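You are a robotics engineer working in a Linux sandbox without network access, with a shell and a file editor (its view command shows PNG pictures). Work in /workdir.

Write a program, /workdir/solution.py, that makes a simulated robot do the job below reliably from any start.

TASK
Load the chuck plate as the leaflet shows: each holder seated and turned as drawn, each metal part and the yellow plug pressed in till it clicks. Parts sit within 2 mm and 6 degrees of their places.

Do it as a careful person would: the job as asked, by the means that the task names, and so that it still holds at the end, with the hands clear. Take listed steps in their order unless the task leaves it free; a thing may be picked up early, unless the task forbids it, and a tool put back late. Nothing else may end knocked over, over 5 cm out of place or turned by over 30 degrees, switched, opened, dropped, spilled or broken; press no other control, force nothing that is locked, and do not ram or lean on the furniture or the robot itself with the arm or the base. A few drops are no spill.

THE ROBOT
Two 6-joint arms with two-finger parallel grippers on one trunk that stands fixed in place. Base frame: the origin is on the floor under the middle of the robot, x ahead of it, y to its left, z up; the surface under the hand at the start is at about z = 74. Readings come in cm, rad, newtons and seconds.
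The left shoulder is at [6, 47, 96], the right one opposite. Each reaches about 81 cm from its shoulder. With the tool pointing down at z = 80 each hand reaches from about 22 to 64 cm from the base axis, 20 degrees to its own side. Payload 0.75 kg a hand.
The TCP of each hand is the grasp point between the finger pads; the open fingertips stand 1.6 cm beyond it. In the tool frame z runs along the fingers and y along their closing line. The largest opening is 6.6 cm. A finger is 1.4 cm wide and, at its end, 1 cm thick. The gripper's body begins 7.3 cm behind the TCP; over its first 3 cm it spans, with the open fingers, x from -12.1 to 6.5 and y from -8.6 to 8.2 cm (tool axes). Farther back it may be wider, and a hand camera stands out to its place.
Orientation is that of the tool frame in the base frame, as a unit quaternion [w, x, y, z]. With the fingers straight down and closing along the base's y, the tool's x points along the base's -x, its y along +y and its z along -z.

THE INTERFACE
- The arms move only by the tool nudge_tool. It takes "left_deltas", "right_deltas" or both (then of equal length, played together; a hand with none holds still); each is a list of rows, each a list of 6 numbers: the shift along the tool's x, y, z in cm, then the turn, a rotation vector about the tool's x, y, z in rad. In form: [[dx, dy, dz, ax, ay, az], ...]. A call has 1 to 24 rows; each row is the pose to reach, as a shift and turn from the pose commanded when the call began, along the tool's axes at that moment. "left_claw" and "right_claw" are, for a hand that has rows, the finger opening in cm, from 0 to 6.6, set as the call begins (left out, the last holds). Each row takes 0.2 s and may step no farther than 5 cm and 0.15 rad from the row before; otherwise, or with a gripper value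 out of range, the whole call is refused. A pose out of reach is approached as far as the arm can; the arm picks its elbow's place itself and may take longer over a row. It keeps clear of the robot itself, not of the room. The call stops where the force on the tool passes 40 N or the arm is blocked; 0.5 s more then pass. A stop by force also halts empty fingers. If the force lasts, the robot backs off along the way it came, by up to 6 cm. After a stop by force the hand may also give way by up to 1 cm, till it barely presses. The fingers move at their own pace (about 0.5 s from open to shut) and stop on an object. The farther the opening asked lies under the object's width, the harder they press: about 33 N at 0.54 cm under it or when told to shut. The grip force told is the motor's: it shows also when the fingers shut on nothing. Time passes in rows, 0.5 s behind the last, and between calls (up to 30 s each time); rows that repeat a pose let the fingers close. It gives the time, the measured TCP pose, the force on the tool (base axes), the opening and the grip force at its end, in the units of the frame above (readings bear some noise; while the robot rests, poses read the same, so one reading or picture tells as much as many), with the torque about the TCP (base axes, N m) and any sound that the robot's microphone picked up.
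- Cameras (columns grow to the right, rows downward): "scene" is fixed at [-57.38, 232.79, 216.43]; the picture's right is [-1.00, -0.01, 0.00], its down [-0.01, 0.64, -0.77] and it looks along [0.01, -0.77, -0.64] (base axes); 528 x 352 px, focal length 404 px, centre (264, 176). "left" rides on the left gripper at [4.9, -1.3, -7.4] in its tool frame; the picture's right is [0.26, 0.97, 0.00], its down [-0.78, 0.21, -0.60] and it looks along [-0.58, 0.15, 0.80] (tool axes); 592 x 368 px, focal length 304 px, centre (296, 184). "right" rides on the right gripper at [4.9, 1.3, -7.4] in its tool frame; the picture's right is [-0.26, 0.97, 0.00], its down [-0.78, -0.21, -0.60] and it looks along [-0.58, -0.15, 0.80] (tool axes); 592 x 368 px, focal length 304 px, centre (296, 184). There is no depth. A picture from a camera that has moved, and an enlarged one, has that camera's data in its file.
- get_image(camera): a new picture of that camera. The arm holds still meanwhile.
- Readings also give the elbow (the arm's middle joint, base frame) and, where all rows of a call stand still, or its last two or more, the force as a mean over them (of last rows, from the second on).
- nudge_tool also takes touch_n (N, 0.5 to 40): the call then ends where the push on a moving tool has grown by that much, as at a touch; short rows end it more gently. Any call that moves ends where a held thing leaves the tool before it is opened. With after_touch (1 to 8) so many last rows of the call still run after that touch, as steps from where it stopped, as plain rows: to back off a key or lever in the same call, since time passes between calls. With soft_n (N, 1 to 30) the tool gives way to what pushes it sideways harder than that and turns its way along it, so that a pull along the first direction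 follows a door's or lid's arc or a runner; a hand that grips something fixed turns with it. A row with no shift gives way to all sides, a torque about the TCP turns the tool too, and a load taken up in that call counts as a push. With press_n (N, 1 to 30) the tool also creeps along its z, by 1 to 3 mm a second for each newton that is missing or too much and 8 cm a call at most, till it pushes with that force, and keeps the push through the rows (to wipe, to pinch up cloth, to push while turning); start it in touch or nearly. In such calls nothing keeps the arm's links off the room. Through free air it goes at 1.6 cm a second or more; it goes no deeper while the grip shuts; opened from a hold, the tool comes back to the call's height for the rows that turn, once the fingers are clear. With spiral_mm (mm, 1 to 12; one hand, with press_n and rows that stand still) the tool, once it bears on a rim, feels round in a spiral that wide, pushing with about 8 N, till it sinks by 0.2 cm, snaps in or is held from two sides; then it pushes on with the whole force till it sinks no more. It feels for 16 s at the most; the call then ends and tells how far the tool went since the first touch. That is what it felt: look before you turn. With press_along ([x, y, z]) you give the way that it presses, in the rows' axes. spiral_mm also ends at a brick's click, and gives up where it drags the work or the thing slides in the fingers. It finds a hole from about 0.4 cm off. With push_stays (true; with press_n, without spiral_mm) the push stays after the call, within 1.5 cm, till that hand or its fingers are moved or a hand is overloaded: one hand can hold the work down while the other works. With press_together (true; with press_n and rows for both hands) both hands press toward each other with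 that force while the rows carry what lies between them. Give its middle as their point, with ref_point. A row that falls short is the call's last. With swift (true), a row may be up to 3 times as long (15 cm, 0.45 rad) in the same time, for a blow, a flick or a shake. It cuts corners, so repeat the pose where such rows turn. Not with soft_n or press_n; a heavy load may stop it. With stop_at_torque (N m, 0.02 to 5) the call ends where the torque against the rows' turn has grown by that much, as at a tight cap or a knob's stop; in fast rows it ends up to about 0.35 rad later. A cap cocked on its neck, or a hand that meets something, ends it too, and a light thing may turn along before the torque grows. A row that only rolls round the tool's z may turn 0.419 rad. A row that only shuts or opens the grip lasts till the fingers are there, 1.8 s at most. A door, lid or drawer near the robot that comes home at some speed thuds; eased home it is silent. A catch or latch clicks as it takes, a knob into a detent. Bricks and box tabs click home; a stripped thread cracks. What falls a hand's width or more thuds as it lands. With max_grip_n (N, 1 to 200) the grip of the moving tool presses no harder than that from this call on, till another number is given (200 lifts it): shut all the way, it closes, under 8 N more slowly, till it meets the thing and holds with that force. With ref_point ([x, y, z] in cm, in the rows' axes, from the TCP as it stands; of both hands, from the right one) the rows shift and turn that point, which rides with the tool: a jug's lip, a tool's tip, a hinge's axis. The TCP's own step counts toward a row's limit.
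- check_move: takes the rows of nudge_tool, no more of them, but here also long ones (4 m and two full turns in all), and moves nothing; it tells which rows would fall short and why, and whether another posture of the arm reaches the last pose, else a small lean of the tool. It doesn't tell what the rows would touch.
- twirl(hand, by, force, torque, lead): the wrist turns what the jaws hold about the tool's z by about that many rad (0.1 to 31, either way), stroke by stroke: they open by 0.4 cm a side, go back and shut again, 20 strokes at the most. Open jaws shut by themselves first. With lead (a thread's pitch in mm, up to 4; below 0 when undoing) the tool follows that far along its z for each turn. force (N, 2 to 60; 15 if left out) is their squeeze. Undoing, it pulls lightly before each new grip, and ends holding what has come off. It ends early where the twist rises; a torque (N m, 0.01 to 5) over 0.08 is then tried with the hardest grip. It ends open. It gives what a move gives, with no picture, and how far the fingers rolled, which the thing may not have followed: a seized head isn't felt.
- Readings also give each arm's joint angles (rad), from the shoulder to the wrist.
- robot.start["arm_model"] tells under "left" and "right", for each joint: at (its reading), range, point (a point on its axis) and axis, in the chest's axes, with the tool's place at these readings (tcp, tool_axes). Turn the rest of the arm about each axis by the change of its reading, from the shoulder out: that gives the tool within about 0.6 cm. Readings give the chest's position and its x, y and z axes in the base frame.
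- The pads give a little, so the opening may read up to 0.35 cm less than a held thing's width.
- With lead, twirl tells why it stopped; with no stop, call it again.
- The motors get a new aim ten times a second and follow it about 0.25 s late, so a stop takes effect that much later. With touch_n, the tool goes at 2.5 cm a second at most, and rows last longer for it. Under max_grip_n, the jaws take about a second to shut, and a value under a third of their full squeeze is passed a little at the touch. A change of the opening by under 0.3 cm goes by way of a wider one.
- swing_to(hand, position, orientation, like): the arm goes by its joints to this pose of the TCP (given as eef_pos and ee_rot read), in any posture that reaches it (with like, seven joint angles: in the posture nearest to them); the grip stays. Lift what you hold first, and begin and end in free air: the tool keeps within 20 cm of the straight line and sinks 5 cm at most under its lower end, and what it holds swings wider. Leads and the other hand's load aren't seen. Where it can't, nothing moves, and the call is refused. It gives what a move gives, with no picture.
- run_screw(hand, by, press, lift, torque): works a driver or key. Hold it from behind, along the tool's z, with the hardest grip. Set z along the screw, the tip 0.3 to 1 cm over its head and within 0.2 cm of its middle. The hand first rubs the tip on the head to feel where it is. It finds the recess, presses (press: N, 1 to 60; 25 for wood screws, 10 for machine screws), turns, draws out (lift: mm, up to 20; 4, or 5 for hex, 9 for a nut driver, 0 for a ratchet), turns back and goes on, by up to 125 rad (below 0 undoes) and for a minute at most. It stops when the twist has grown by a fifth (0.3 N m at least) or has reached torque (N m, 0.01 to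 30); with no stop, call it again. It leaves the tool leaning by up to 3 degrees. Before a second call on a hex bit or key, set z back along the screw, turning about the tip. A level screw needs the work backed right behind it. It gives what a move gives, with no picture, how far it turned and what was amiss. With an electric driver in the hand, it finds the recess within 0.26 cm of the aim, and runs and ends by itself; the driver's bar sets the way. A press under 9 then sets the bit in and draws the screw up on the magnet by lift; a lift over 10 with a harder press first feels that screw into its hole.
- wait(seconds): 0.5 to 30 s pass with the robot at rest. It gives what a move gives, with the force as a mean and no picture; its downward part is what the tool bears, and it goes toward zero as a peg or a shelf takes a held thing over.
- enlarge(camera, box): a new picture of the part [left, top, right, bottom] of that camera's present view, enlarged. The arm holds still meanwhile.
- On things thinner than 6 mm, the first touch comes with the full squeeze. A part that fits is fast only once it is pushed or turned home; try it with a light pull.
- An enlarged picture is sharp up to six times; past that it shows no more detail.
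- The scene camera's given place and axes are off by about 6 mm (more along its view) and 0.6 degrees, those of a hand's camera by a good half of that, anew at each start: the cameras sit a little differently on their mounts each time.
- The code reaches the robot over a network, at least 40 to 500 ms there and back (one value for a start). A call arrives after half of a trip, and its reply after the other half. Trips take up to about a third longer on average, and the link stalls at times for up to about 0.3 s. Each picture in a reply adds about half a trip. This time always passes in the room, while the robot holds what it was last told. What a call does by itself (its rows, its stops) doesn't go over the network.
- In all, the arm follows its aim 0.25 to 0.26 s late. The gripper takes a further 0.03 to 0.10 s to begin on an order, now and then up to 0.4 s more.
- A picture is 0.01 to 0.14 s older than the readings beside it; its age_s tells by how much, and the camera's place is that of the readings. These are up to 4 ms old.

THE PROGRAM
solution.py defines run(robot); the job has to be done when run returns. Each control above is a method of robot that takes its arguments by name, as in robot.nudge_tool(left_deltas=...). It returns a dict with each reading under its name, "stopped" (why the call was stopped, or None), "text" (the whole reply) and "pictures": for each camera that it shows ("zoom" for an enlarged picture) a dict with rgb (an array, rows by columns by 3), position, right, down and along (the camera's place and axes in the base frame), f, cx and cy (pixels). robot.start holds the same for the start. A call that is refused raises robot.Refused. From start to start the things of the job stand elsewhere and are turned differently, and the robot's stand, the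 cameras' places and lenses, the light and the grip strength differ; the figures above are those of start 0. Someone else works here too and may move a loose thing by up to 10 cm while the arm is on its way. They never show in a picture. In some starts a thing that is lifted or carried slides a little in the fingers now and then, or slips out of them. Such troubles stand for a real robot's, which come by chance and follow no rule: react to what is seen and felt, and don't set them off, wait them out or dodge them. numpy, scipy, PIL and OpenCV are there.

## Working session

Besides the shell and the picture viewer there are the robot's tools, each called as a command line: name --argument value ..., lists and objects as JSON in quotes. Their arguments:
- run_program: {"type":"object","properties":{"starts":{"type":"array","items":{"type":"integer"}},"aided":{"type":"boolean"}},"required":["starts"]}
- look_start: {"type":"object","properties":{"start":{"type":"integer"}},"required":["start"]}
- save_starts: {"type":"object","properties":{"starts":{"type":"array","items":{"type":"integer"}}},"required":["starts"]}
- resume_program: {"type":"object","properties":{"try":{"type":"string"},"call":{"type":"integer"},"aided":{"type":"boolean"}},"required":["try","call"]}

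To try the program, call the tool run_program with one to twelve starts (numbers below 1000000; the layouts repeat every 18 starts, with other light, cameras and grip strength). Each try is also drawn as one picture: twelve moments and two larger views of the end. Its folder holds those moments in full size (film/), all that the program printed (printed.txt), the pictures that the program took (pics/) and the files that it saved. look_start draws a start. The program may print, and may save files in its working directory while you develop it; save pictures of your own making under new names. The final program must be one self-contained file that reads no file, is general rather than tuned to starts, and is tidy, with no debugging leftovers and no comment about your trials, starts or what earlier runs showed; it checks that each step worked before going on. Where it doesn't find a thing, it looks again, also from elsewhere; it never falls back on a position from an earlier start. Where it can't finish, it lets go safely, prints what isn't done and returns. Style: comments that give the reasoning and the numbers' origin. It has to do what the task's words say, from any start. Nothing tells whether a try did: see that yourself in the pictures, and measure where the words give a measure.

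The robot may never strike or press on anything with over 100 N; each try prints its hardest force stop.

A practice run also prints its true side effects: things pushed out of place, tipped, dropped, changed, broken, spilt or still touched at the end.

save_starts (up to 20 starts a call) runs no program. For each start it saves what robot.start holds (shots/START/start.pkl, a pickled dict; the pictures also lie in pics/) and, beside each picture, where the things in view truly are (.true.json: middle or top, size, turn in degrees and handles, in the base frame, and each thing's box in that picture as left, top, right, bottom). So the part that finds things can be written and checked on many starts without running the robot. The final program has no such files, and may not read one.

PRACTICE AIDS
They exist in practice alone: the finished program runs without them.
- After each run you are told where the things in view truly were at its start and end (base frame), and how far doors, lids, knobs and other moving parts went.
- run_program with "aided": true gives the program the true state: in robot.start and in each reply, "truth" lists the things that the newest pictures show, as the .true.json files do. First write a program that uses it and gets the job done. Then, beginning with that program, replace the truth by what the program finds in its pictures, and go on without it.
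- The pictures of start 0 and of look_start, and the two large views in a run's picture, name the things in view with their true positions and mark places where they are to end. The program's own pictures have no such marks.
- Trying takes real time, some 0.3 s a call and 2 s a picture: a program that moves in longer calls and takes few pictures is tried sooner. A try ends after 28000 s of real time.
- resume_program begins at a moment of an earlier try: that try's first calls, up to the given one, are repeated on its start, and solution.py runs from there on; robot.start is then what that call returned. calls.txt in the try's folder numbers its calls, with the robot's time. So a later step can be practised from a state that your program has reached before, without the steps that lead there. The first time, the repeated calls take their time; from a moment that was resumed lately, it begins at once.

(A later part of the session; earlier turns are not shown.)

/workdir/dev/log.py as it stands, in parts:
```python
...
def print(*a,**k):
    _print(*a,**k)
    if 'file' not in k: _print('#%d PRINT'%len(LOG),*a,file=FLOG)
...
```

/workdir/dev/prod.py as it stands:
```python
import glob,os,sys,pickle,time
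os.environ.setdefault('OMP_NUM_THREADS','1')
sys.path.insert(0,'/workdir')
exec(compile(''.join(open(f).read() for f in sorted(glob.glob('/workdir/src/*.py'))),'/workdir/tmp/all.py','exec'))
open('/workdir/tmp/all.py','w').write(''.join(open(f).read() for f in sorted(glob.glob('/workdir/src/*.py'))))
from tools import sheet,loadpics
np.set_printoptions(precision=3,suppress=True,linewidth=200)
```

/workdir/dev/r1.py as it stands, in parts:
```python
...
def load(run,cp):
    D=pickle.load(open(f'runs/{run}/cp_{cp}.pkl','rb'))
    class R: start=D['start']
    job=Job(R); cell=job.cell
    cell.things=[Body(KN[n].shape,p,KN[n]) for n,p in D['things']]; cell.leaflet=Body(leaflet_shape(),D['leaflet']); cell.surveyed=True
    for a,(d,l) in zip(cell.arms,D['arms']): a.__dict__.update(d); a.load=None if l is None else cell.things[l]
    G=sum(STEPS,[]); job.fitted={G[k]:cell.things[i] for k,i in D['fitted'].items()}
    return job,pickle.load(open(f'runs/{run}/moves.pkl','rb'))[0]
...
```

```bash
cd /workdir; cat dev/log.py; cat dev/p1.py; cat dev/ed.py; cat sum.sh tr.sh; ls runs | tail -20
```

```text
import pickle, time, os
LOG=[]; MOVES=[]; FLOG=open('trace.txt','w',buffering=1); CLOCK=[0]
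np.set_printoptions(precision=2,suppress=True,linewidth=200)
def fmt(a):
    if isinstance(a,np.ndarray) and a.shape==(6,): return '[%.2f %.2f %.2f|%.1f %.1f %.1f]'%(*a[:3],*(a[3:]/DEG))
    if isinstance(a,(float,np.floating)): return '%.2f'%a
    return str(a)
def NOTE(*a): print('#%d'%len(LOG),*map(fmt,a),file=FLOG)
def MOVED(arm,wanted,ways,force,push,reply):
    MOVES.append(dict(n=len(LOG),side=arm.side,q=arm.q,wanted=wanted,ways=ways,force=force[-1],push=push,cmd=arm.command,load=arm.load and arm.load.kind.name,stop=reply['stopped'],F=reply[arm.side+'_contact_force'],doubt=arm.command_doubt))
    NOTE('   mv',arm.side[0],len(wanted),'t%.0f'%reply['clock'],'q',arm.q[[1,2,4]],'off',step_between(arm.tool_at(arm.aim),arm.tool),'F',(about(EZ,-arm.q[0])@reply[arm.side+'_contact_force']).round(0),'b%.2f'%burden(arm.q,arm.weight),'w',arm.opening,'' if push is None else push)
class Tap:
    """wraps the robot, logging everything"""
    def __init__(s,robot,start=None): s.r=robot; s.start=start or robot.start; s.Refused=robot.Refused
    def __getattr__(s,name):
        f=getattr(s.r,name)
        def g(**k):
            r=f(**k); LOG.append(name); s.last=r
            if name=='nudge_tool':
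                other=[l for l in r['text'].split('\n') if not l.startswith(('left_','right_','chest','clock','left joints','right joints','stops so far'))]
                if other: NOTE('  TEXT',' '.join(other)[:400])
            return r
        return g
def dump(extra=None): pickle.dump((MOVES,extra),open('moves.pkl','wb'))
def SAW(tag,shot,bodies):
    for n,p in enumerate(shot.pictures):
        im=np.ascontiguousarray((255*(p.rgb[:,:,::-1]/255.)**0.8).astype(np.uint8)); keep=shot.fingers; shot.fingers=keep[:2]
        for b,c in zip(bodies,itertools.cycle([(0,0,255),(0,255,0),(255,0,255),(255,255,0),(0,255,255),(255,128,0)])):
            some=shot.edges(b,screens_of([o for o in bodies if o is not b]))
            for u,v in p.project(carry(inverse(shot.pose)@b.pose,b.shape.points[some])):
                if 0<=u<im.shape[1]-1 and 0<=v<im.shape[0]-1: im[int(v+.5),int(u+.5)]=c
        shot.fingers=keep; cv2.imwrite('v%03d_%s%d.jpg'%(len(LOG),tag,n),cv2.rotate(im,cv2.ROTATE_180),[cv2.IMWRITE_JPEG_QUALITY,92])
def descr(p):
    th=p.thing; at=th.pose; out=[]
    for a,G,w,to,last in p.legs:
        l=[np.arccos(-(T@G)[2,2])/DEG for T in (at,to)]; q=[a.posture_for(T@G) for T in (at,to)]; b=[burden(x,th.kind.weight) for x in q]; at=to
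        mk='' if (np.abs(th.kind.grasps-G).max((1,2))<1e-6).any() else ' MK%s'%drawn_back(G,-PAD)[:3,3].round(1)
        out.append('%s%.1f%s %.0f>%.0f b%.2f>%.2f e%.2f>%.2f@%.0f,%.0f%s'%(a.side[0],w,mk,*l,*b,q[0][2],q[1][2],*to[:2,3],'' if last else 'U' if to[2,2]>.9 else 'L'))
    return '%s %.1f [%s]'%(th.kind.name[-4:],p.cost,'; '.join(out))
def PLANNED(p): NOTE('PLAN',descr(p))
def CHECKPOINT(job):
    NOTE('CHECKPOINT','cpu %.0f'%time.process_time()); cell=job.cell; ix=lambda b:None if b is None else cell.things.index(b); G=sum(STEPS,[])
    pickle.dump(dict(start=cell.robot.start,calls=len(LOG),arms=[({k:v for k,v in a.__dict__.items() if k not in('robot','load')},ix(a.load)) for a in cell.arms],leaflet=cell.leaflet and cell.leaflet.pose,things=[(b.kind.name,b.pose) for b in cell.things],reached=[G.index(k) for k in job.reached],fitted={G.index(k):ix(b) for k,b in job.fitted.items()}),open(f'cp_{len(LOG)}.pkl','wb'))
def restore(robot,path):
    D=pickle.load(open(path,'rb')); job=Job(Tap(robot,D['start'])); cell=job.cell; KN={k.name:k for k in KINDS}; LOG.extend([None]*D['calls']); G=sum(STEPS,[])
    cell.things=[Body(KN[n].shape,p,KN[n]) for n,p in D['things']]; cell.leaflet=Body(leaflet_shape(),D['leaflet']); cell.surveyed=True
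    for a,(d,l) in zip(cell.arms,D['arms']): a.__dict__.update(d); a.load=None if l is None else cell.things[l]
    job.reached={G[k] for k in D.get('reached',D['fitted'])}; job.note_fitted()
    return job
_print=print
def print(*a,**k):
    _print(*a,**k)
    if 'file' not in k: _print('#%d PRINT'%len(LOG),*a,file=FLOG)
RESUME=None
_run=run
def run(robot):
    try:
        if not RESUME: return _run(Tap(robot))
        job=restore(robot,RESUME); job.cell.find_board=lambda:None; ts=job.take_stock
        job.take_stock=lambda shots=():None if shots else ts()
        job.work(); job.finish()
    finally: dump(); NOTE('END cpu %.0f'%time.process_time())
exec(open('dev/prod.py').read()); exec(open('dev/data.py').read())
KN={k.name:k for k in KINDS}; _s=open('dev/log.py').read(); exec(_s[_s.index('def descr'):_s.index('def PLANNED')])
def mkjob(k):
    L,X=pickle.load(open(f'/workdir/runs/{RUNS.get(k,"010")}_start{k}/log.pkl','rb'))
    class R: start=X['start']
    job=Job(R); cell=job.cell; F,Lp,P=pickle.load(open(f'tmp/found{k}.pkl','rb'))
    for a,(g,e,s) in zip(cell.arms,X['arms']): a.guess,a.errors,a.spread=g,e,s; a.q=PARKED.copy()
    cell.leaflet=Body(leaflet_shape(),Lp); cell.things=[Body(KN[n].shape,p,KN[n]) for n,p in F]; cell.surveyed=True
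    for b in cell.things:
        if b.kind is SLIT_BLOCK and k in(0,2,4,9,15): b.pose=b.pose@pose(axes=about(EX,np.pi))
    return job
def mkcell(k): return mkjob(k).cell
def setq(a,q): a.q=q-a.joint_errors(q,a.errors); a.q=q-a.joint_errors(a.q,a.errors)
def simulate(job,routes=True):
    cell=job.cell; out=[]
    for n in range(20):
        p=job.next_plan()
        if not p: break
        a,G,w,site,last=p.legs[0]; th=p.thing; msg=descr(p)
        if routes:
          try:
            setq(cell.other(a),PARKED); a.opening=opening_for(w); cell.route(a,a.posture_for(drawn_back(th.pose@G,BACK_OFF)))
            a.load,a.opening,a.held=th,w,inverse(a.eye)@inverse(G); path=a.posture_for(raised(th.pose@G,np.linspace(0,LIFT,12)))
            if burden(path[0],a.weight)>a.strength: path=shoulder_spared(path)
            setq(a,path[-1]); t=time.time(); legs=cell.route(a,a.posture_for(raised(site,mouth_of(th.kind,site)+2.8)@G))
            if len(legs)>3 or time.time()-t>3: msg+=' R%d/%.0fs/room%.1f'%(len(legs),time.time()-t,cell.room(a,np.vstack(legs)).min())
          except Stuck as e: msg+=' NOROUTE(%s)'%('loaded' if a.load else 'empty')
          a.load=None; setq(a,a.posture_for(drawn_back(site@G,BACK_OFF))); 
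        th.pose=site; job.reached|={g for g in p.goals if g.holds(th)}; job.note_fitted()
        if p.cost>7 or 'R' in msg: out.append(msg)
    return len(job.fitted),out
if __name__=='__main__':
  for k in map(int,sys.argv[1:]):
    job=mkjob(k); t=time.time(); n,out=simulate(job)
    print(k,'done',n,'t%.0f'%(time.time()-t),'\n    '.join(['']+out),flush=True)
def sub(path,old,new,count=1):
    s=open(path).read(); assert old in s,(path,old[:60]); open(path,'w').write(s.replace(old,new,count))
def between(path,a,b,new):
    s=open(path).read(); i=s.index(a); j=s.index(b,i) if b else len(s); open(path,'w').write(s[:i]+new+s[j:])
#!/bin/bash
# condensed view of a trace
grep "PLAN\| sink \|placed\|RESTS\|PRINT\|STOPPED\|END" $1/trace.txt | sed 's/: the force on the tool.*//' | awk '/PLAN/{printf "\n%s",$0; nl=1; next} /sink/{gsub(/\[/,"");split($6,a,"|"); if(nl)printf "\n    "; nl=0; printf "%s:%s ",$3,a[1]; next} {printf "\n   %s",$0; nl=1}' | cut -c1-220; echo
#!/bin/bash
# tr.sh run from to [all]
awk -F'[# ]' -v a=$2 -v b=$3 '$2>=a && $2<=b' runs/$1/trace.txt | if [ -n "$4" ]; then cat; else grep -v " reg \| refit "; fi | sed 's/: the force on the tool.*//' | cut -c1-175
024_start3
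025_start13
026_start3
027_start1
027_start13
027_start3
028_start1
029_start1
030_start0
030_start14
030_start2
030_start5
031_start22
031_start24
031_start25
031_start26
032_start28
032_start30
032_start34
032_start42
```

```bash
cd /workdir; ./sum.sh runs/032_start34 | cut -c1-260 | head -120
```

```text
#74 PLAN lder 4.4 [l5.0 9>10 b0.87>0.83 e1.12>1.31@1,14]
    0:4.51 0:3.86 0:3.29 0:2.86 0:2.34 0:1.94 0:1.55 0:0.97 0:0.58 0:0.07 0:0.06 4:0.06 8:0.06 
   #103 placed False [0.00 -0.05 0.06|0.1 -0.0 -0.0]
   #107 RESTS [ 0.78 13.51  5.77] [ 0.01 -0.02  1.  ]
#107 PLAN lder 45.0 [l1.6 MK[ 0.   0.  -2.7] 39>39 b1.02>0.61 e0.77>2.22@3,25L; l5.0 20>70 b0.85>0.84 e1.08>1.45@16,22U; l5.6 20>20 b0.87>0.92 e1.23>1.01@1,4]
    0:0.19 0:-0.00 0:0.10 4:-0.17 4:-0.20 8:-0.23 
   #142 placed False [-0.22 -0.04 -0.23|0.7 0.4 -0.1]
   #146 PRINT the holder is not where it was
#157 PLAN lder 18.8 [l5.6 MK[-1.4  0.   2.6] 25>64 b0.69>0.80 e1.76>1.65@16,22U; l5.6 20>20 b0.88>0.92 e1.19>1.01@1,4]
   #168 PRINT the holder slipped out of the fingers
   #168 PRINT the holder has not reached its place
#251 PLAN lder 27.1 [r5.5 MK[-2.  -1.9  2.2] 47>42 b1.00>0.60 e0.99>2.22@12,-20L; r5.0 40>50 b0.82>0.53 e1.19>2.25@1,-14]
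   #259 PRINT the holder slipped out of the fingers
#335 PLAN lder 29.6 [r5.5 MK[-2.  -2.   2.2] 45>44 b1.00>0.83 e0.97>1.08@12,-17L; r5.6 30>60 b0.63>0.70 e2.08>1.96@1,4]
   #356 PRINT the right arm: stopped in row 16 (right hand)
   #357 placed False [-0.97 0.49 1.30|-2.6 22.6 1.0]
   #358 PRINT the right arm: stopped in row 6 (right hand)
   #359 placed False [-1.22 1.21 2.29|-4.9 22.5 2.7]
   #360 PRINT the right arm: stopped in row 6 (right hand)
   #361 placed False [-1.54 2.00 3.29|-7.2 22.4 4.5]
   #362 PRINT the right arm: stopped in row 6 (right hand)
   #363 placed False [-1.85 2.65 4.01|-9.5 22.2 5.6]
   #363 PRINT the holder would not go into its place
   #366 PRINT the holder slipped out of the fingers
   #366 PRINT the holder has not reached its place
#443 PLAN lder 19.4 [r5.0 MK[0.  1.7 4.2] 34>58 b0.58>0.62 e2.23>2.01@1,-4U; r5.0 0>0 b0.70>0.60 e1.65>1.93@1,-14]
   #451 PRINT the holder slipped out of the fingers
#526 PLAN lder 7.9 [r5.0 40>50 b0.51>0.53 e2.45>2.25@1,-14]
    0:4.64 0:4.16 0:3.74 0:3.19 0:2.69 0:2.23 0:1.76 0:1.27 0:0.77 0:0.24 0:0.07 0:0.07 4:0.06 8:0.04 
   #561 placed False [-0.00 -0.11 0.03|0.1 -0.0 0.0]
   #565 RESTS [  0.83 -13.47   5.81] [-0.   -0.01  1.  ]
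#565 PLAN lock 4.8 [r2.5 20>20 b0.80>0.88 e1.24>1.09@1,14]
    0:2.47 0:1.89 0:1.35 0:0.96 0:0.39 0:0.06 0:0.07 4:0.07 8:-0.02 
   #593 placed True [0.06 -0.14 0.04|-0.4 -0.0 0.2]
   #597 RESTS [ 0.87 13.48 13.3 ] [ 0.01 -0.    1.  ]
#597 PLAN unch 4.1 [r2.5 0>0 b0.70>0.67 e1.93>1.88@1,-14]
    0:2.65 0:2.19 0:1.69 0:1.09 0:0.53 0:0.17 0:0.15 4:0.10 
   #623 placed True [-0.07 -0.05 0.06|-0.4 -0.0 -0.0]
   #627 RESTS [  0.79 -13.54  12.31] [-0.01  0.    1.  ]
#627 PLAN plug 4.9 [r2.2 20>20 b0.68>0.62 e1.32>1.53@1,-4]
    0:1.77 0:1.29 0:0.77 0:0.21 0:0.11 4:-0.13 
   #651 placed True [0.04 -0.13 -0.15|-0.9 -0.4 -0.0]
   #655 RESTS [ 0.82 -4.52  5.5 ] [0.02 0.03 1.  ]
   #665 PRINT Not done: the holder at chuck 2, the brass comb at chuck 2
   #665 END cpu 1368
```

```bash
cd /workdir; ./tr.sh 032_start34 107 170 | grep -v "hover\| sink " | cut -c1-170; cat dev/q1.py | head -40; python dev/q1.py 16
```

```text
#107 RESTS [ 0.78 13.51  5.77] [ 0.01 -0.02  1.  ]
#107 CHECKPOINT cpu 216
#107 PLAN lder 45.0 [l1.6 MK[ 0.   0.  -2.7] 39>39 b1.02>0.61 e0.77>2.22@3,25L; l5.0 20>70 b0.85>0.84 e1.08>1.45@16,22U; l5.6 20>20 b0.87>0.92 e1.23>1.01@1,4]
#107 route left 7.18 2 7 burden [0.65 0.76]
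#108    mv l 20 t418 q [0.59 1.23 1.07] off [-0.01 0.02 -0.00|-0.1 -0.0 0.4] F [-7. -0.  0.] b0.67 w 3.81 
#109    mv l 20 t423 q [0.62 1.16 0.97] off [0.06 -0.07 0.03|0.0 -0.2 -0.1] F [-13.  -0.  -2.] b0.69 w 3.81 
#110    mv l 20 t428 q [0.64 1.1  0.86] off [0.06 0.10 -0.01|0.1 -0.0 0.0] F [-11.  -1.   0.] b0.71 w 3.81 
#111    mv l 7 t431 q [0.89 1.09 0.61] off [0.06 -0.05 0.23|-0.2 -0.1 -0.1] F [1. 0. 3.] b0.76 w 3.81 
#113    mv l 14 t437 q [1.02 0.95 0.62] off [-0.10 0.03 -0.02|0.4 0.1 0.0] F [-15.   1.   4.] b0.79 w 3.81 
#115    mv l 17 t442 q [1.13 0.79 0.66] off [-0.05 -0.01 -0.01|-0.0 0.1 -0.0] F [-17.  -0.   4.] b0.81 w 3.81 
#115 tool err [-0.05 0.02 -0.02|-0.0 -0.1 -0.1]
#116    mv l 1 t444 q [1.13 0.78 0.66] off [0.08 -0.01 0.09|-0.0 -0.3 -0.1] F [-7. -2. -0.] b0.81 w 1.77 [0. 0. 0.]
#117    mv l 13 t447 q [1.14 0.68 0.8 ] off [0.17 0.29 -0.80|0.2 0.1 0.6] F [ 3. -1. -9.] b1.02 w 1.77 
#118    mv l 13 t451 q [1.12 0.6  0.92] off [0.12 0.07 0.20|0.0 -0.6 -0.0] F [  6.   1. -12.] b1.02 w 1.72 
#119 in hand False 1.72 [-0.10 -0.06 0.05|11.2 -0.1 3.3]
#119 route left 13.89 4 272 burden [1.03 0.59]
#120    mv l 12 t470 q [1.11 0.6  0.92] off [0.12 -0.33 1.12|-0.6 -0.8 -0.4] F [10. -0. -1.] b1.02 w 1.71 
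#121    mv l 12 t474 q [1.12 0.6  1.51] off [-0.09 0.03 0.07|0.2 0.1 0.2] F [-10.  -1.  -0.] b0.95 w 1.76 
#122    mv l 12 t477 q [1.12 0.61 2.08] off [-0.09 0.03 0.06|0.2 0.2 0.1] F [ 12.  -0. -10.] b0.89 w 1.76 
#123    mv l 21 t482 q [0.91 0.96 1.81] off [-0.03 -0.03 0.05|0.2 0.4 -0.3] F [25.  1. -8.] b0.84 w 1.76 
#124    mv l 21 t487 q [0.68 1.36 1.52] off [-0.21 0.02 0.02|0.1 0.4 -0.4] F [18. -1. -8.] b0.76 w 1.74 
#125    mv l 21 t492 q [0.5  1.7  1.28] off [-0.59 0.23 -0.46|1.2 1.3 -0.7] F [ 11.   2. -11.] b0.69 w 1.77 
#126    mv l 21 t497 q [0.32 1.99 1.05] off [0.12 0.04 0.16|-0.6 -0.5 0.0] F [12.  1. -9.] b0.62 w 1.71 
#127    mv l 21 t502 q [0.16 2.27 0.84] off [0.06 -0.12 0.26|-0.4 -1.2 -0.4] F [ 12.   1. -11.] b0.55 w 1.71 
#128    mv l 10 t505 q [0.39 2.27 0.61] off [0.82 -0.03 0.97|-2.6 0.5 2.2] F [-1.  2. 10.] b0.59 w 1.75 
#130    mv l 8 t511 q [0.48 2.26 0.64] off [0.54 -0.24 0.41|-1.4 -0.3 0.8] F [2. 1. 4.] b0.60 w 1.76 
#132    mv l 3 t515 q [0.46 2.27 0.61] off [0.36 -0.09 0.53|-0.4 -0.4 0.8] F [ 9.  1. -8.] b0.60 w 1.76 
#134    mv l 3 t520 q [0.48 2.27 0.63] off [0.45 0.19 0.19|-0.9 0.4 1.4] F [5. 2. 7.] b0.60 w 1.77 
#136    mv l 3 t524 q [0.49 2.27 0.63] off [-0.19 -0.16 -0.16|-0.2 0.4 -0.2] F [-4. -1.  6.] b0.60 w 1.77 [0. 0. 0.]
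#137    mv l 4 t526 q [0.5  2.27 0.64] off [-0.12 -0.15 0.01|-0.5 0.6 0.2] F [-2. -0.  8.] b0.60 w 1.77 [0. 0. 0.]
#138    mv l 2 t527 q [0.5  2.27 0.63] off [-0.21 -0.17 0.10|-0.0 0.0 -0.6] F [ 4. -1. -8.] b0.60 w 1.77 [0. 0. 0.]
#139    mv l 2 t529 q [0.5  2.27 0.63] off [-0.15 -0.14 -0.16|0.1 0.2 -0.2] F [ 0. -2. 10.] b0.60 w 1.80 [-0. -0. -4.]
#140    mv l 2 t530 q [0.5  2.27 0.63] off [-0.22 -0.10 -0.18|0.2 0.4 -0.3] F [ 9. -1. -7.] b0.60 w 1.80 [-0. -0. -4.]
#141    mv l 2 t531 q [0.5  2.27 0.62] off [-0.22 -0.04 -0.19|0.6 0.5 -0.0] F [ 8. -1.  1.] b0.60 w 1.80 [-0. -0. -8.]
#142 placed False [-0.22 -0.04 -0.23|0.7 0.4 -0.1]
#143    mv l 2 t536 q [0.5  2.27 0.62] off [-0.02 -0.01 -0.03|0.2 0.0 0.0] F [-0. -0.  2.] b0.48 w 1.80 [0. 0. 0.]
#144    mv l 1 t537 q [0.5  2.27 0.61] off [-0.24 0.02 -0.22|1.0 -0.8 -1.4] F [3. 0. 4.] b0.48 w 3.76 [0. 0. 0.]
#145    mv l 13 t541 q [0.31 2.42 0.61] off [-0.53 0.08 -0.50|1.3 -0.2 -1.5] F [ 8. -1. -8.] b0.40 w 3.77 
#146 PRINT the holder is not where it was
#146 TROUBLE the holder is not where it was
#146 route left 2.99 1 1 burden [0.41 0.24]
#147    mv l 9 t545 q [-0.26  2.54  0.47] off [-0.13 -0.19 -0.16|1.2 0.1 -1.0] F [10. -1. -2.] b0.24 w 3.77 
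#148 route left 5.02 1 1 burden [0.24 0.54]
#149    mv l 22 t553 q [0.26 1.46 1.13] off [-0.32 -0.31 -0.61|0.9 0.2 -0.6] F [-12.   0.  -4.] b0.54 w 3.77 
#150 route left 2.75 1 1 burden [0.54 0.46]
#151    mv l 22 t561 q [0.14 1.79 1.12] off [-0.17 -0.07 -0.18|0.3 -0.1 -0.5] F [11. -0. -1.] b0.45 w 3.77 
#153 route left 5.01 1 1 burden [0.46 0.67]
#154    mv l 18 t568 q [0.38 1.43 1.35] off [-0.12 -0.05 -0.27|0.6 0.2 -0.4] F [-12.  -0.  -2.] b0.57 w 3.77 
#155    mv l 18 t573 q [0.63 1.05 1.59] off [-0.07 -0.04 -0.09|0.2 0.0 -0.2] F [-8.  0. -1.] b0.67 w 3.77 
#157 found [('holder', array([-2.2, 24. ,  2.5]), np.float64(0.01))]
#157 PLAN lder 18.8 [l5.6 MK[-1.4  0.   2.6] 25>64 b0.69>0.80 e1.76>1.65@16,22U; l5.6 20>20 b0.88>0.92 e1.19>1.01@1,4]
#157 route left 4.47 1 1 burden [0.67 0.55]
#158    mv l 14 t607 q [0.53 1.41 1.34] off [-0.11 -0.09 0.10|-0.1 -0.1 -0.1] F [13. -0. -2.] b0.61 w 6.59 
#159    mv l 14 t611 q [0.46 1.72 1.13] off [-0.09 -0.02 0.02|0.2 -0.1 0.0] F [13. -1. -3.] b0.55 w 6.59 
#161    mv l 8 t615 q [0.53 1.73 1.06] off [-0.02 0.07 -0.18|0.2 0.1 -0.0] F [-3. -0.  4.] b0.56 w 6.59 
#163    mv l 6 t618 q [0.57 1.74 1.01] off [-0.02 0.03 -0.01|0.3 -0.1 0.1] F [2. 0. 4.] b0.57 w 6.59 
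#163 tool err [0.01 0.03 0.00|-0.3 -0.2 -0.0]
#164    mv l 1 t619 q [0.56 1.75 1.  ] off [-0.03 0.07 -0.01|-0.0 0.2 -0.3] F [14. -1. -8.] b0.57 w 5.62 [0. 0. 0.]
#165    mv l 13 t623 q [0.44 1.72 1.13] off [-0.02 0.07 -0.04|0.2 -0.1 -0.1] F [  1.   1. -12.] b0.67 w 5.58 
#166 in hand True 5.58 [0.12 0.03 0.07|0.2 2.3 -1.8]
#166 route left 6.52 2 11 burden [0.67 0.78]
#167    mv l 18 t630 q [0.3  1.68 1.23] off [0.03 0.00 0.00|-0.0 -0.1 -0.1] F [ 5.  1. -9.] b0.63 w 5.58 
#168   TEXT heard: thud, thud stopped in row 11 (left hand): the held thing left the tool; the commanded pose is now the measured one
#168    mv l 18 t633 q [0.22 1.65 1.29] off [-6.29 -2.89 -10.70|27.6 2.0 -11.0] F [-2. -0.  3.] b0.62 w 0.00 
#168 PRINT the holder slipped out of the fingers
#168 PRINT the holder has not reached its place
#168 TROUBLE the holder has not reached its place
#168 route left 2.77 1 1 burden [0.5 0.4]
#169    mv l 8 t636 q [0.12 2.15 1.01] off [0.18 0.20 -0.25|0.7 -0.2 -0.1] F [10.  1. -2.] b0.40 w 0.00 
exec(open('dev/p1.py').read().split("if __name__")[0])
ims=[]
for k in map(int,sys.argv[1:]):
    cell=mkcell(k); im=np.full((560,760,3),255,np.uint8); f=lambda p:np.c_[380-p[:,1]*8,390-p[:,0]*8].astype(np.int32)
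    for b in [cell.board,cell.leaflet]+cell.things:
        col={'plug':(0,220,255),'brass comb':(0,140,200),'dovetail punch':(0,0,0),'holder':(200,80,80),'slit block':(0,160,0)}.get(b.kind and b.kind.name,(170,170,170))
        for c in b.shape.pieces:
            h=cv2.convexHull(f(carry(b.pose,c)))
            cv2.fillConvexPoly(im,h,col) if b.kind else cv2.polylines(im,[h],True,col)
    for a in cell.arms:
        m=a.mount()[:3,3]
        for r in (50,60): cv2.circle(im,tuple(map(int,f(m[None])[0])),r*8,(200,160,255))
    cv2.putText(im,str(k),(5,20),0,.7,(0,0,255)); ims.append(im[:500])
    print(k,[(b.kind.name[-4:],[int(norm((b.pose[:3,3]-a.mount()[:3,3])[:2])) for a in cell.arms],'%.0f'%(np.arccos(b.pose[2,2])/DEG)) for b in cell.things if min(norm((b.pose[:3,3]-a.mount()[:3,3])[:2]) for a in cell.arms)>55])
sheet(ims,'tmp/s.png',2,1.0,['']*18)
16 [('comb', [83, 64], '89'), ('lder', [72, 77], '90'), ('lder', [78, 72], '90')]
```

View /workdir/tmp/s.png

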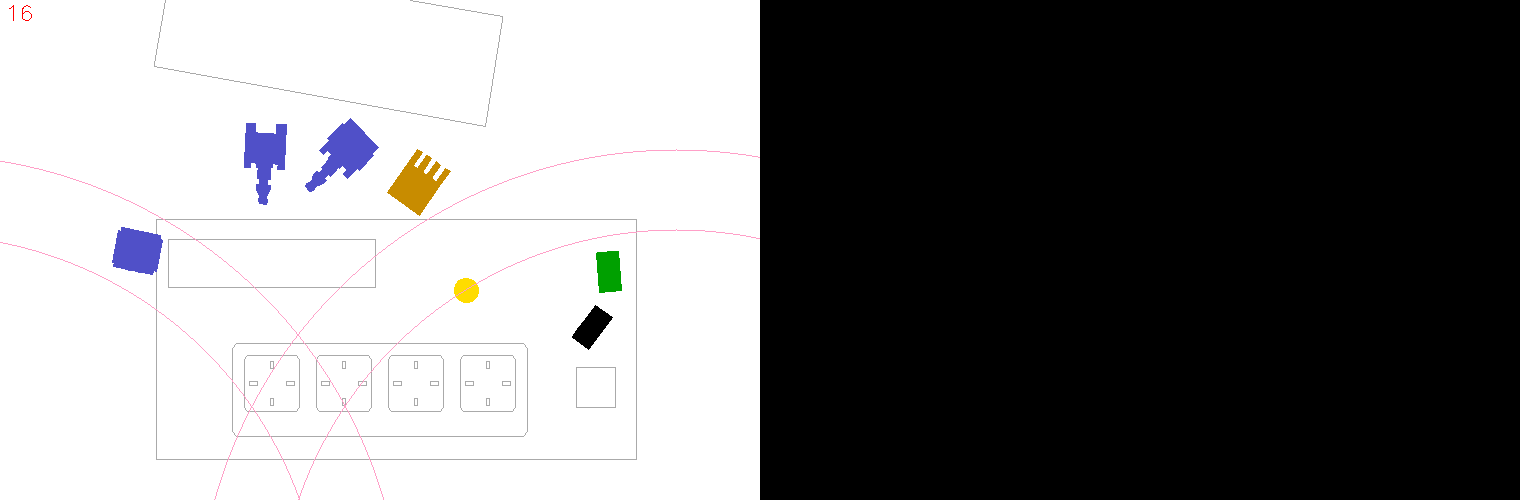

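```bash
cd /workdir; (python dev/p1.py 0 1 2 3 4 5 6 7 8 > tmp/pa.txt 2>&1 &) ; python dev/p1.py 9 10 11 12 13 14 15 16 17 > tmp/pb.txt 2>&1; sleep 20; cat tmp/pa.txt tmp/pb.txt | cut -c1-250
```

```text
0 done 7 t70 
    lder 20.9 [l5.6 10>10 b0.54>0.60 e2.20>2.05@6,22L; l5.6 40>50 b0.54>0.72 e2.34>1.77@16,22U; l5.0 0>0 b0.79>0.77 e1.39>1.45@1,4]
    lder 11.6 [l5.6 40>50 b0.54>0.72 e2.34>1.77@16,22U; l5.0 0>0 b0.79>0.77 e1.39>1.45@1,4]
    lder 31.1 [l5.6 MK[-1.4  0.   2.4] 35>35 b0.98>0.57 e0.94>2.28@6,25L; l5.6 30>60 b0.78>0.67 e1.30>2.03@16,22U; l5.0 30>30 b0.73>0.93 e1.70>1.08@1,-14] R3/12s/room0.5
    lder 13.7 [l5.6 30>60 b0.78>0.67 e1.30>2.03@16,22U; l5.0 30>30 b0.73>0.93 e1.70>1.08@1,-14]
    comb 16.4 [r2.5 20>20 b1.07>0.89 e1.14>1.35@9,-29U; r4.9 40>40 b0.76>1.06 e1.99>1.19@1,4]
    comb 8.0 [r4.9 40>40 b0.76>1.06 e1.99>1.19@1,4]
    lock 7.6 [l4.9 40>40 b0.96>0.54 e0.99>2.12@1,14]
    plug 8.3 [r2.2 1>0 b0.80>0.76 e0.63>0.91@1,-4]
1 done 7 t26 
    lder 7.3 [l5.0 30>30 b0.97>0.93 e0.95>1.10@1,-14]
    lock 13.5 [r2.5 30>30 b0.89>0.94 e1.29>1.04@9,-2U; l2.5 10>10 b0.92>0.66 e0.97>1.61@1,14]
    unch 10.4 [r4.9 10>10 b1.03>0.84 e1.09>1.51@1,-14]
    comb 8.1 [r4.9 40>40 b0.88>1.06 e1.73>1.21@1,4]
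2 done 7 t55 
    lder 10.2 [l5.0 50>50 b0.98>0.62 e0.97>2.10@1,14]
    comb 31.2 [r4.9 30>30 b1.09>0.98 e1.11>1.01@12,-23L; r4.9 0>0 b0.90>0.97 e1.48>1.27@12,-17L; r4.9 30>60 b0.97>0.96 e1.26>1.63@1,4]
    comb 18.0 [r4.9 0>0 b0.90>0.97 e1.48>1.27@12,-17L; r4.9 30>60 b0.97>0.96 e1.26>1.63@1,4]
    comb 10.9 [r4.9 30>60 b0.97>0.96 e1.26>1.63@1,4]
    lock 8.2 [r2.5 40>40 b0.44>0.98 e2.47>0.87@1,14]
    plug 12.2 [r2.2 40>40 b0.51>0.64 e2.04>1.61@1,-4]
3 done 7 t8 
    lder 7.1 [r5.0 20>20 b0.94>0.60 e0.99>1.99@1,-14]
4 done 7 t61 
    comb 19.4 [r2.5 10>10 b1.06>0.76 e1.00>1.89@-6,-26U; l2.5 30>30 b1.07>0.65 e1.18>2.09@1,4] R4/2s/room2.3
    lock 12.3 [r2.5 30>30 b0.73>0.92 e1.69>1.15@9,-14U; l2.5 20>20 b0.92>0.58 e1.04>1.81@1,14]
    unch 24.5 [l2.5 MK[ 0.  -0.3  0.3] 41>41 b1.13>0.62 e1.01>2.22@6,25U; l2.5 20>20 b0.65>0.92 e2.06>1.38@1,-14] R4/2s/room2.5
    comb 8.8 [l2.5 30>30 b1.07>0.65 e1.18>2.09@1,4]
    plug 18.5 [r2.2 11>10 b0.74>0.58 e1.14>1.78@-6,-23U; l2.2 10>10 b0.78>0.46 e0.90>2.13@6,25U; l2.2 0>0 b0.48>0.63 e2.03>1.50@1,-4]
    plug 13.0 [l2.2 10>10 b0.78>0.46 e0.90>2.13@6,25U; l2.2 0>0 b0.48>0.63 e2.03>1.50@1,-4]
5 done 7 t105 
    lder 7.6 [l5.6 30>30 b0.94>0.81 e1.03>1.50@1,4]
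    lder 18.5 [r5.0 MK[0.  1.3 3.8] 22>46 b0.94>0.54 e0.99>2.22@1,-14U; r5.0 0>0 b0.65>0.65 e1.78>1.78@1,-14]
    comb 22.9 [r4.9 MK[-0.4  0.  -0.2] 35>34 b1.10>0.56 e1.04>2.29@-6,-23U; r4.9 20>20 b0.58>0.96 e2.18>1.34@1,4] R4/3s/room1.0
    lock 21.7 [r4.9 10>10 b0.48>0.83 e2.37>1.36@12,-14L; r4.9 30>60 b0.83>0.87 e1.32>1.44@18,-5U; r2.5 30>30 b0.92>0.92 e1.11>1.01@1,14]
    lock 14.9 [r4.9 30>60 b0.83>0.87 e1.32>1.44@18,-5U; r2.5 30>30 b0.92>0.92 e1.11>1.01@1,14]
    plug 7.4 [r2.2 1>0 b0.79>0.64 e0.70>1.46@1,-4]
6 done 7 t52 
    lder 41.6 [l1.6 MK[ 0.   0.  -2.8] 32>32 b1.01>0.55 e0.79>2.32@6,25L; l5.6 20>70 b0.80>0.74 e1.29>1.84@16,22U; l5.0 20>20 b0.79>0.93 e1.50>0.95@1,-14] R4/17s/room1.2
    lder 13.3 [l5.6 20>70 b0.80>0.74 e1.29>1.84@16,22U; l5.0 20>20 b0.79>0.93 e1.50>0.95@1,-14]
    comb 16.0 [r2.5 0>0 b0.71>0.82 e1.93>1.68@-6,-23U; l4.9 40>40 b1.12>0.78 e1.10>1.86@1,4]
    lock 17.2 [r4.9 20>20 b0.83>0.96 e1.39>0.86@9,-11U; l2.5 30>30 b0.96>0.59 e1.02>1.92@1,14]
    comb 10.9 [l4.9 40>40 b1.12>0.78 e1.10>1.86@1,4] R5/1s/room2.5
    lock 8.2 [l2.5 30>30 b0.96>0.59 e1.02>1.92@1,14]
    plug 11.5 [r2.2 50>50 b0.68>0.77 e1.54>1.01@1,-4]
7 done 7 t41 
    lder 7.5 [l5.6 30>30 b0.94>0.80 e1.08>1.53@1,4]
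    lder 33.9 [l5.5 MK[1.9 2.  2.2] 33>33 b0.99>0.66 e0.89>1.88@3,25L; l5.0 30>60 b0.82>0.75 e1.16>1.84@16,22U; l5.0 20>20 b0.80>0.96 e1.46>0.81@1,-4U; r5.0 0>0 b0.78>0.66 e1.42>1.75@1,-14]
    lder 19.3 [l5.0 30>60 b0.82>0.75 e1.16>1.84@16,22U; l5.0 20>20 b0.80>0.96 e1.46>0.81@1,-4U; r5.0 0>0 b0.78>0.66 e1.42>1.75@1,-14]
    lder 11.0 [l5.0 20>20 b0.80>0.96 e1.46>0.81@1,-4U; r5.0 0>0 b0.78>0.66 e1.42>1.75@1,-14]
    unch 13.9 [r4.9 10>10 b1.07>0.78 e0.82>1.58@1,-14] R4/1s/room1.3
8 done 7 t41 
    lder 16.4 [r5.6 50>50 b1.01>0.78 e0.74>1.71@1,4]
    comb 7.3 [r4.9 10>10 b1.01>1.00 e1.18>1.08@1,4]
    plug 12.3 [r2.2 21>20 b0.76>0.55 e1.09>1.86@9,-29U; r2.2 0>0 b0.56>0.65 e1.78>1.41@1,-4]
9 done 7 t36 
    lder 8.8 [l5.0 40>40 b0.98>0.96 e1.00>1.03@1,-14]
    lock 27.6 [r2.5 MK[ 0.  -0.9 -2.3] 44>44 b0.99>0.62 e1.05>2.19@12,-29L; r2.5 30>60 b0.86>0.94 e0.99>1.24@1,14] R3/7s/room1.4
    comb 24.4 [r4.9 19>70 b0.76>0.95 e1.85>1.69@1,4]
    lock 17.1 [r2.5 30>60 b0.86>0.94 e0.99>1.24@1,14]
    plug 8.1 [r2.2 0>0 b0.47>0.70 e2.08>1.21@1,-4]
10 done 7 t103 
    lder 21.5 [r5.6 MK[-0.6  0.   3.2] 34>10 b0.98>0.64 e0.74>1.82@1,-14U; r5.0 0>0 b0.66>0.66 e1.75>1.75@1,-14]
    comb 47.0 [r4.9 MK[-0.7  0.  -0.6] 40>39 b1.12>1.00 e1.07>1.25@12,-5L; r4.9 10>10 b1.04>1.03 e1.09>1.04@12,-8L; r4.9 30>60 b1.03>0.87 e0.99>1.79@1,4]
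    comb 26.0 [r4.9 10>10 b1.04>1.03 e1.09>1.04@12,-8L; r4.9 30>60 b1.03>0.87 e0.99>1.79@1,4]
    comb 11.8 [r4.9 30>60 b1.03>0.87 e0.99>1.79@1,4]
    plug 11.1 [r2.2 40>40 b0.51>0.55 e1.97>1.93@1,-4]
11 done 7 t63 
    lder 7.1 [r5.0 30>30 b0.97>0.59 e0.95>2.07@1,-14]
    lder 23.1 [r5.0 MK[0.  1.1 1. ] 7>7 b0.89>0.82 e1.10>1.36@18,-23L; r5.0 50>40 b0.80>0.83 e1.49>1.41@1,4]
    lder 13.7 [r5.0 50>40 b0.80>0.83 e1.49>1.41@1,4]
    comb 19.5 [r4.9 20>20 b1.05>0.96 e1.21>1.27@18,-26L; r4.9 40>50 b0.94>0.89 e1.35>1.74@1,4]
    comb 8.3 [r4.9 40>50 b0.94>0.89 e1.35>1.74@1,4]
12 done 7 t44 
    lder 14.6 [l5.6 30>30 b0.94>0.97 e1.08>0.96@16,4U; r5.0 30>30 b0.94>0.74 e1.08>1.42@1,-14]
    comb 69.7 [r4.9 MK[-0.7  0.   1.5] 42>41 b1.13>1.03 e0.94>0.96@18,-14L; r4.9 20>70 b0.99>0.87 e1.34>1.87@1,4] R4/0s/room2.5
    comb 22.1 [r4.9 20>70 b0.99>0.87 e1.34>1.87@1,4]
    plug 12.1 [r2.2 38>40 b0.50>0.57 e2.01>1.85@1,-4]
13 done 7 t14 
    lder 8.1 [r5.6 30>30 b0.97>0.51 e0.87>2.26@1,-14] R3/4s/room2.2
    lder 9.5 [l5.6 16>30 b0.88>0.88 e1.22>1.26@1,4]
14 done 7 t81 
    lder 33.7 [l1.6 MK[ 0.   0.  -2.2] 32>31 b1.00>0.57 e0.85>2.26@3,25L; l5.0 30>60 b0.83>0.75 e1.12>1.82@16,22U; l5.0 10>10 b0.84>0.89 e1.27>1.06@1,4] R4/27s/room2.1
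    lder 12.7 [l5.0 30>60 b0.83>0.75 e1.12>1.82@16,22U; l5.0 10>10 b0.84>0.89 e1.27>1.06@1,4]
    comb 36.9 [r4.9 MK[-0.7  0.  -0.2] 35>35 b1.11>1.04 e1.10>0.98@15,-8L; r4.9 30>60 b1.04>0.87 e1.01>1.84@1,4] R4/1s/room1.8
    comb 14.5 [r4.9 30>60 b1.04>0.87 e1.01>1.84@1,4]
15 done 7 t9 
    lder 9.3 [r5.0 40>40 b0.99>0.90 e0.93>1.13@1,4]
    lock 7.3 [r2.5 40>40 b0.44>0.97 e2.39>0.93@1,14]
    plug 7.4 [r2.2 2>0 b0.60>0.69 e1.66>1.24@1,-4]
16 done 7 t111 
    lder 45.8 [l1.6 MK[ 0.   0.  -2.6] 40>40 b1.02>0.61 e0.73>2.21@3,25L; l5.0 20>70 b0.85>0.84 e1.08>1.44@16,22U; l5.6 20>20 b0.87>0.92 e1.22>1.00@1,4] R5/21s/room0.9
    lder 16.5 [l5.0 20>70 b0.85>0.84 e1.08>1.44@16,22U; l5.6 20>20 b0.87>0.92 e1.22>1.00@1,4]
    lder 30.7 [r5.5 MK[-2.  -1.4  2.2] 47>47 b1.01>0.79 e0.95>1.70@15,-5L; r5.6 10>10 b0.90>0.85 e1.09>1.24@18,-17L; r5.6 40>50 b0.85>0.77 e1.23>1.25@1,-14] R4/2s/room1.3
    lder 15.0 [r5.6 10>10 b0.90>0.85 e1.09>1.24@18,-17L; r5.6 40>50 b0.85>0.77 e1.23>1.25@1,-14]
    lder 8.5 [r5.6 40>50 b0.85>0.77 e1.23>1.25@1,-14]
    comb 43.7 [r4.9 MK[-0.7  0.   1.2] 34>33 b1.12>0.97 e1.02>1.11@15,-17L; r4.9 30>60 b0.96>0.81 e1.19>1.95@1,4]
    comb 13.6 [r4.9 30>60 b0.96>0.81 e1.19>1.95@1,4]
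17 done 7 t57 
    lder 20.3 [r5.5 MK[-2.   2.   2.2] 10>10 b0.93>0.64 e0.92>1.94@12,-26L; r5.0 40>50 b0.64>0.58 e2.02>2.17@1,-14]
    comb 7.5 [r4.9 10>10 b0.93>0.99 e1.46>1.12@1,4]
    plug 8.7 [r2.2 1>0 b0.80>0.64 e0.56>1.44@1,-4]
```

```bash
cd /workdir; ls shots | head -30; ls shots/16 shots/16/pics; python - <<'E'
import json,glob
d=json.load(open(glob.glob('shots/16/pics/*scene*.true.json')[0]))
print(json.dumps(d)[:2500])
E
```

```text
0
1
10
11
12
13
14
15
16
17
2
3
4
5
6
7
8
9
shots/16:
pics
start.pkl

shots/16/pics:
000_left.json
000_left.png
000_left.true.json
000_right.json
000_right.png
000_right.true.json
000_scene.json
000_scene.png
000_scene.true.json
{"time_s": 0.0, "things": [{"name": "sprung holder", "centre": [63.9, 4.4, 76.8], "size": [5.0, 5.6, 10.0], "yaw": 88.0, "tilt": 90, "foot_top_z": [74.0, 79.6], "box": [76, 176, 94, 187]}, {"name": "sprung holder", "centre": [64.3, -4.6, 76.5], "size": [5.0, 5.6, 10.0], "yaw": 135.0, "tilt": 90, "foot_top_z": [74.0, 79.0], "box": [78, 167, 92, 178]}, {"name": "sprung holder", "centre": [53.0, 20.3, 79.0], "size": [5.0, 5.6, 10.0], "yaw": -12.0, "tilt": 0, "foot_top_z": [74.0, 84.0], "box": [93, 181, 105, 196]}, {"name": "slit block", "centre": [50.4, -38.6, 80.1], "size": [2.6, 4.9, 10.2], "yaw": 93.0, "tilt": 0, "foot_top_z": [75.0, 85.2]}, {"name": "brass comb", "centre": [61.6, -14.8, 75.3], "size": [2.6, 4.9, 6.6], "yaw": -35.0, "tilt": 90, "foot_top_z": [74.0, 76.6], "box": [86, 162, 99, 171]}, {"name": "dovetail punch", "centre": [43.5, -36.5, 78.8], "size": [2.6, 4.9, 7.6], "yaw": -126.0, "tilt": 0, "foot_top_z": [75.0, 82.6]}, {"name": "blanking plug", "centre": [48.1, -20.8, 77.0], "size": [3.0, 3.0, 4.0], "yaw": -102.0, "tilt": 0, "foot_top_z": [75.0, 79.0]}, {"name": "chuck plate", "centre": [35.7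, -10.0, 77.9], "size": [37.0, 11.6, 5.8], "yaw": -90.0, "tilt": 0, "foot_top_z": [75.0, 80.7], "box": [121, 146, 139, 180]}, {"name": "chuck kit board", "centre": [42.0, -12.0, 76.9], "size": [60.0, 30.0, 5.8], "yaw": -90.0, "tilt": 0, "foot_top_z": [74.0, 79.8], "box": [96, 141, 144, 195]}]}
```

```bash
cd /workdir; python - <<'E'
import cv2,numpy as np
ims=[]
for k in (16,0,7,9,12,14):
    im=cv2.imread(f'shots/{k}/pics/000_scene.png'); 
    c=cv2.resize(im[90:260,20:230],None,fx=2.4,fy=2.4,interpolation=cv2.INTER_CUBIC); cv2.putText(c,str(k),(5,20),0,.7,(0,0,255),2); ims.append(c)
cv2.imwrite('tmp/s.png',np.vstack([np.hstack(ims[:3]),np.hstack(ims[3:])]))
E
ls runs/032_start34 | head -20
```

```text
calls.txt
cp_107.pkl
cp_565.pkl
cp_597.pkl
cp_627.pkl
cp_655.pkl
cp_74.pkl
film
film.png
moves.pkl
pics
printed.txt
solution.py
trace.txt
v078_sight0.jpg
v080_sight0.jpg
v084_lift0.jpg
v089_hover0.jpg
v103_in0.jpg
v107_sight0.jpg
```

View /workdir/tmp/s.png

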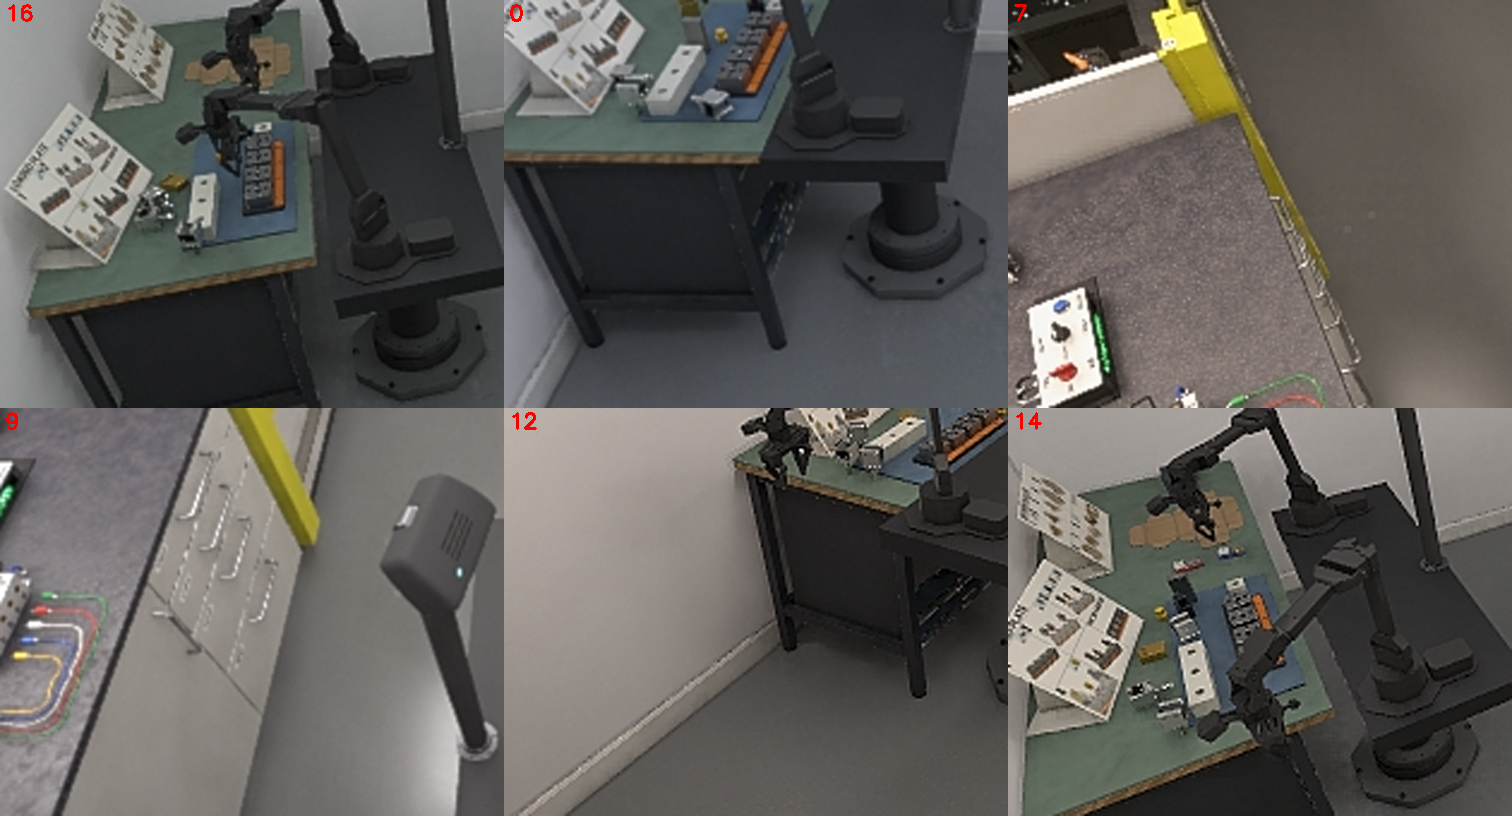

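```bash
cd /workdir; sed -i "s/sheet(ims,'tmp\/s.png',2,1.0/sheet(ims,'tmp\/s.png',3,0.7/" dev/q1.py; python dev/q1.py 0 4 5 6 7 9 10 11 12 14 16 17
```

```text
0 [('plug', [65, 59], '1'), ('comb', [87, 61], '0'), ('lder', [65, 85], '90'), ('lock', [64, 66], '0')]
4 [('plug', [80, 57], '1'), ('comb', [64, 58], '0'), ('unch', [68, 76], '0'), ('lder', [58, 71], '0'), ('lder', [61, 83], '0'), ('lder', [56, 92], '0')]
5 [('plug', [78, 58], '1'), ('comb', [71, 63], '0'), ('lder', [63, 80], '0'), ('lder', [57, 65], '61')]
6 [('plug', [79, 58], '0'), ('lder', [71, 85], '90'), ('lder', [61, 99], '0'), ('lder', [59, 70], '0')]
7 [('unch', [63, 59], '1'), ('lder', [70, 73], '90'), ('lder', [64, 81], '0')]
9 [('lder', [68, 73], '0'), ('lder', [60, 83], '0'), ('lock', [81, 71], '90')]
10 [('comb', [92, 66], '89'), ('lder', [97, 61], '1'), ('lder', [59, 86], '0'), ('lder', [62, 66], '44')]
11 [('plug', [72, 56], '0'), ('comb', [93, 59], '90'), ('lder', [75, 66], '0'), ('lder', [65, 57], '90')]
12 [('comb', [81, 65], '89'), ('lder', [64, 81], '0')]
14 [('comb', [81, 65], '90'), ('lder', [69, 78], '90'), ('lder', [72, 58], '0'), ('lder', [56, 87], '0')]
16 [('comb', [83, 64], '89'), ('lder', [72, 77], '90'), ('lder', [78, 72], '90')]
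17 [('plug', [82, 59], '1'), ('lder', [61, 83], '0'), ('lder', [61, 62], '90')]
```

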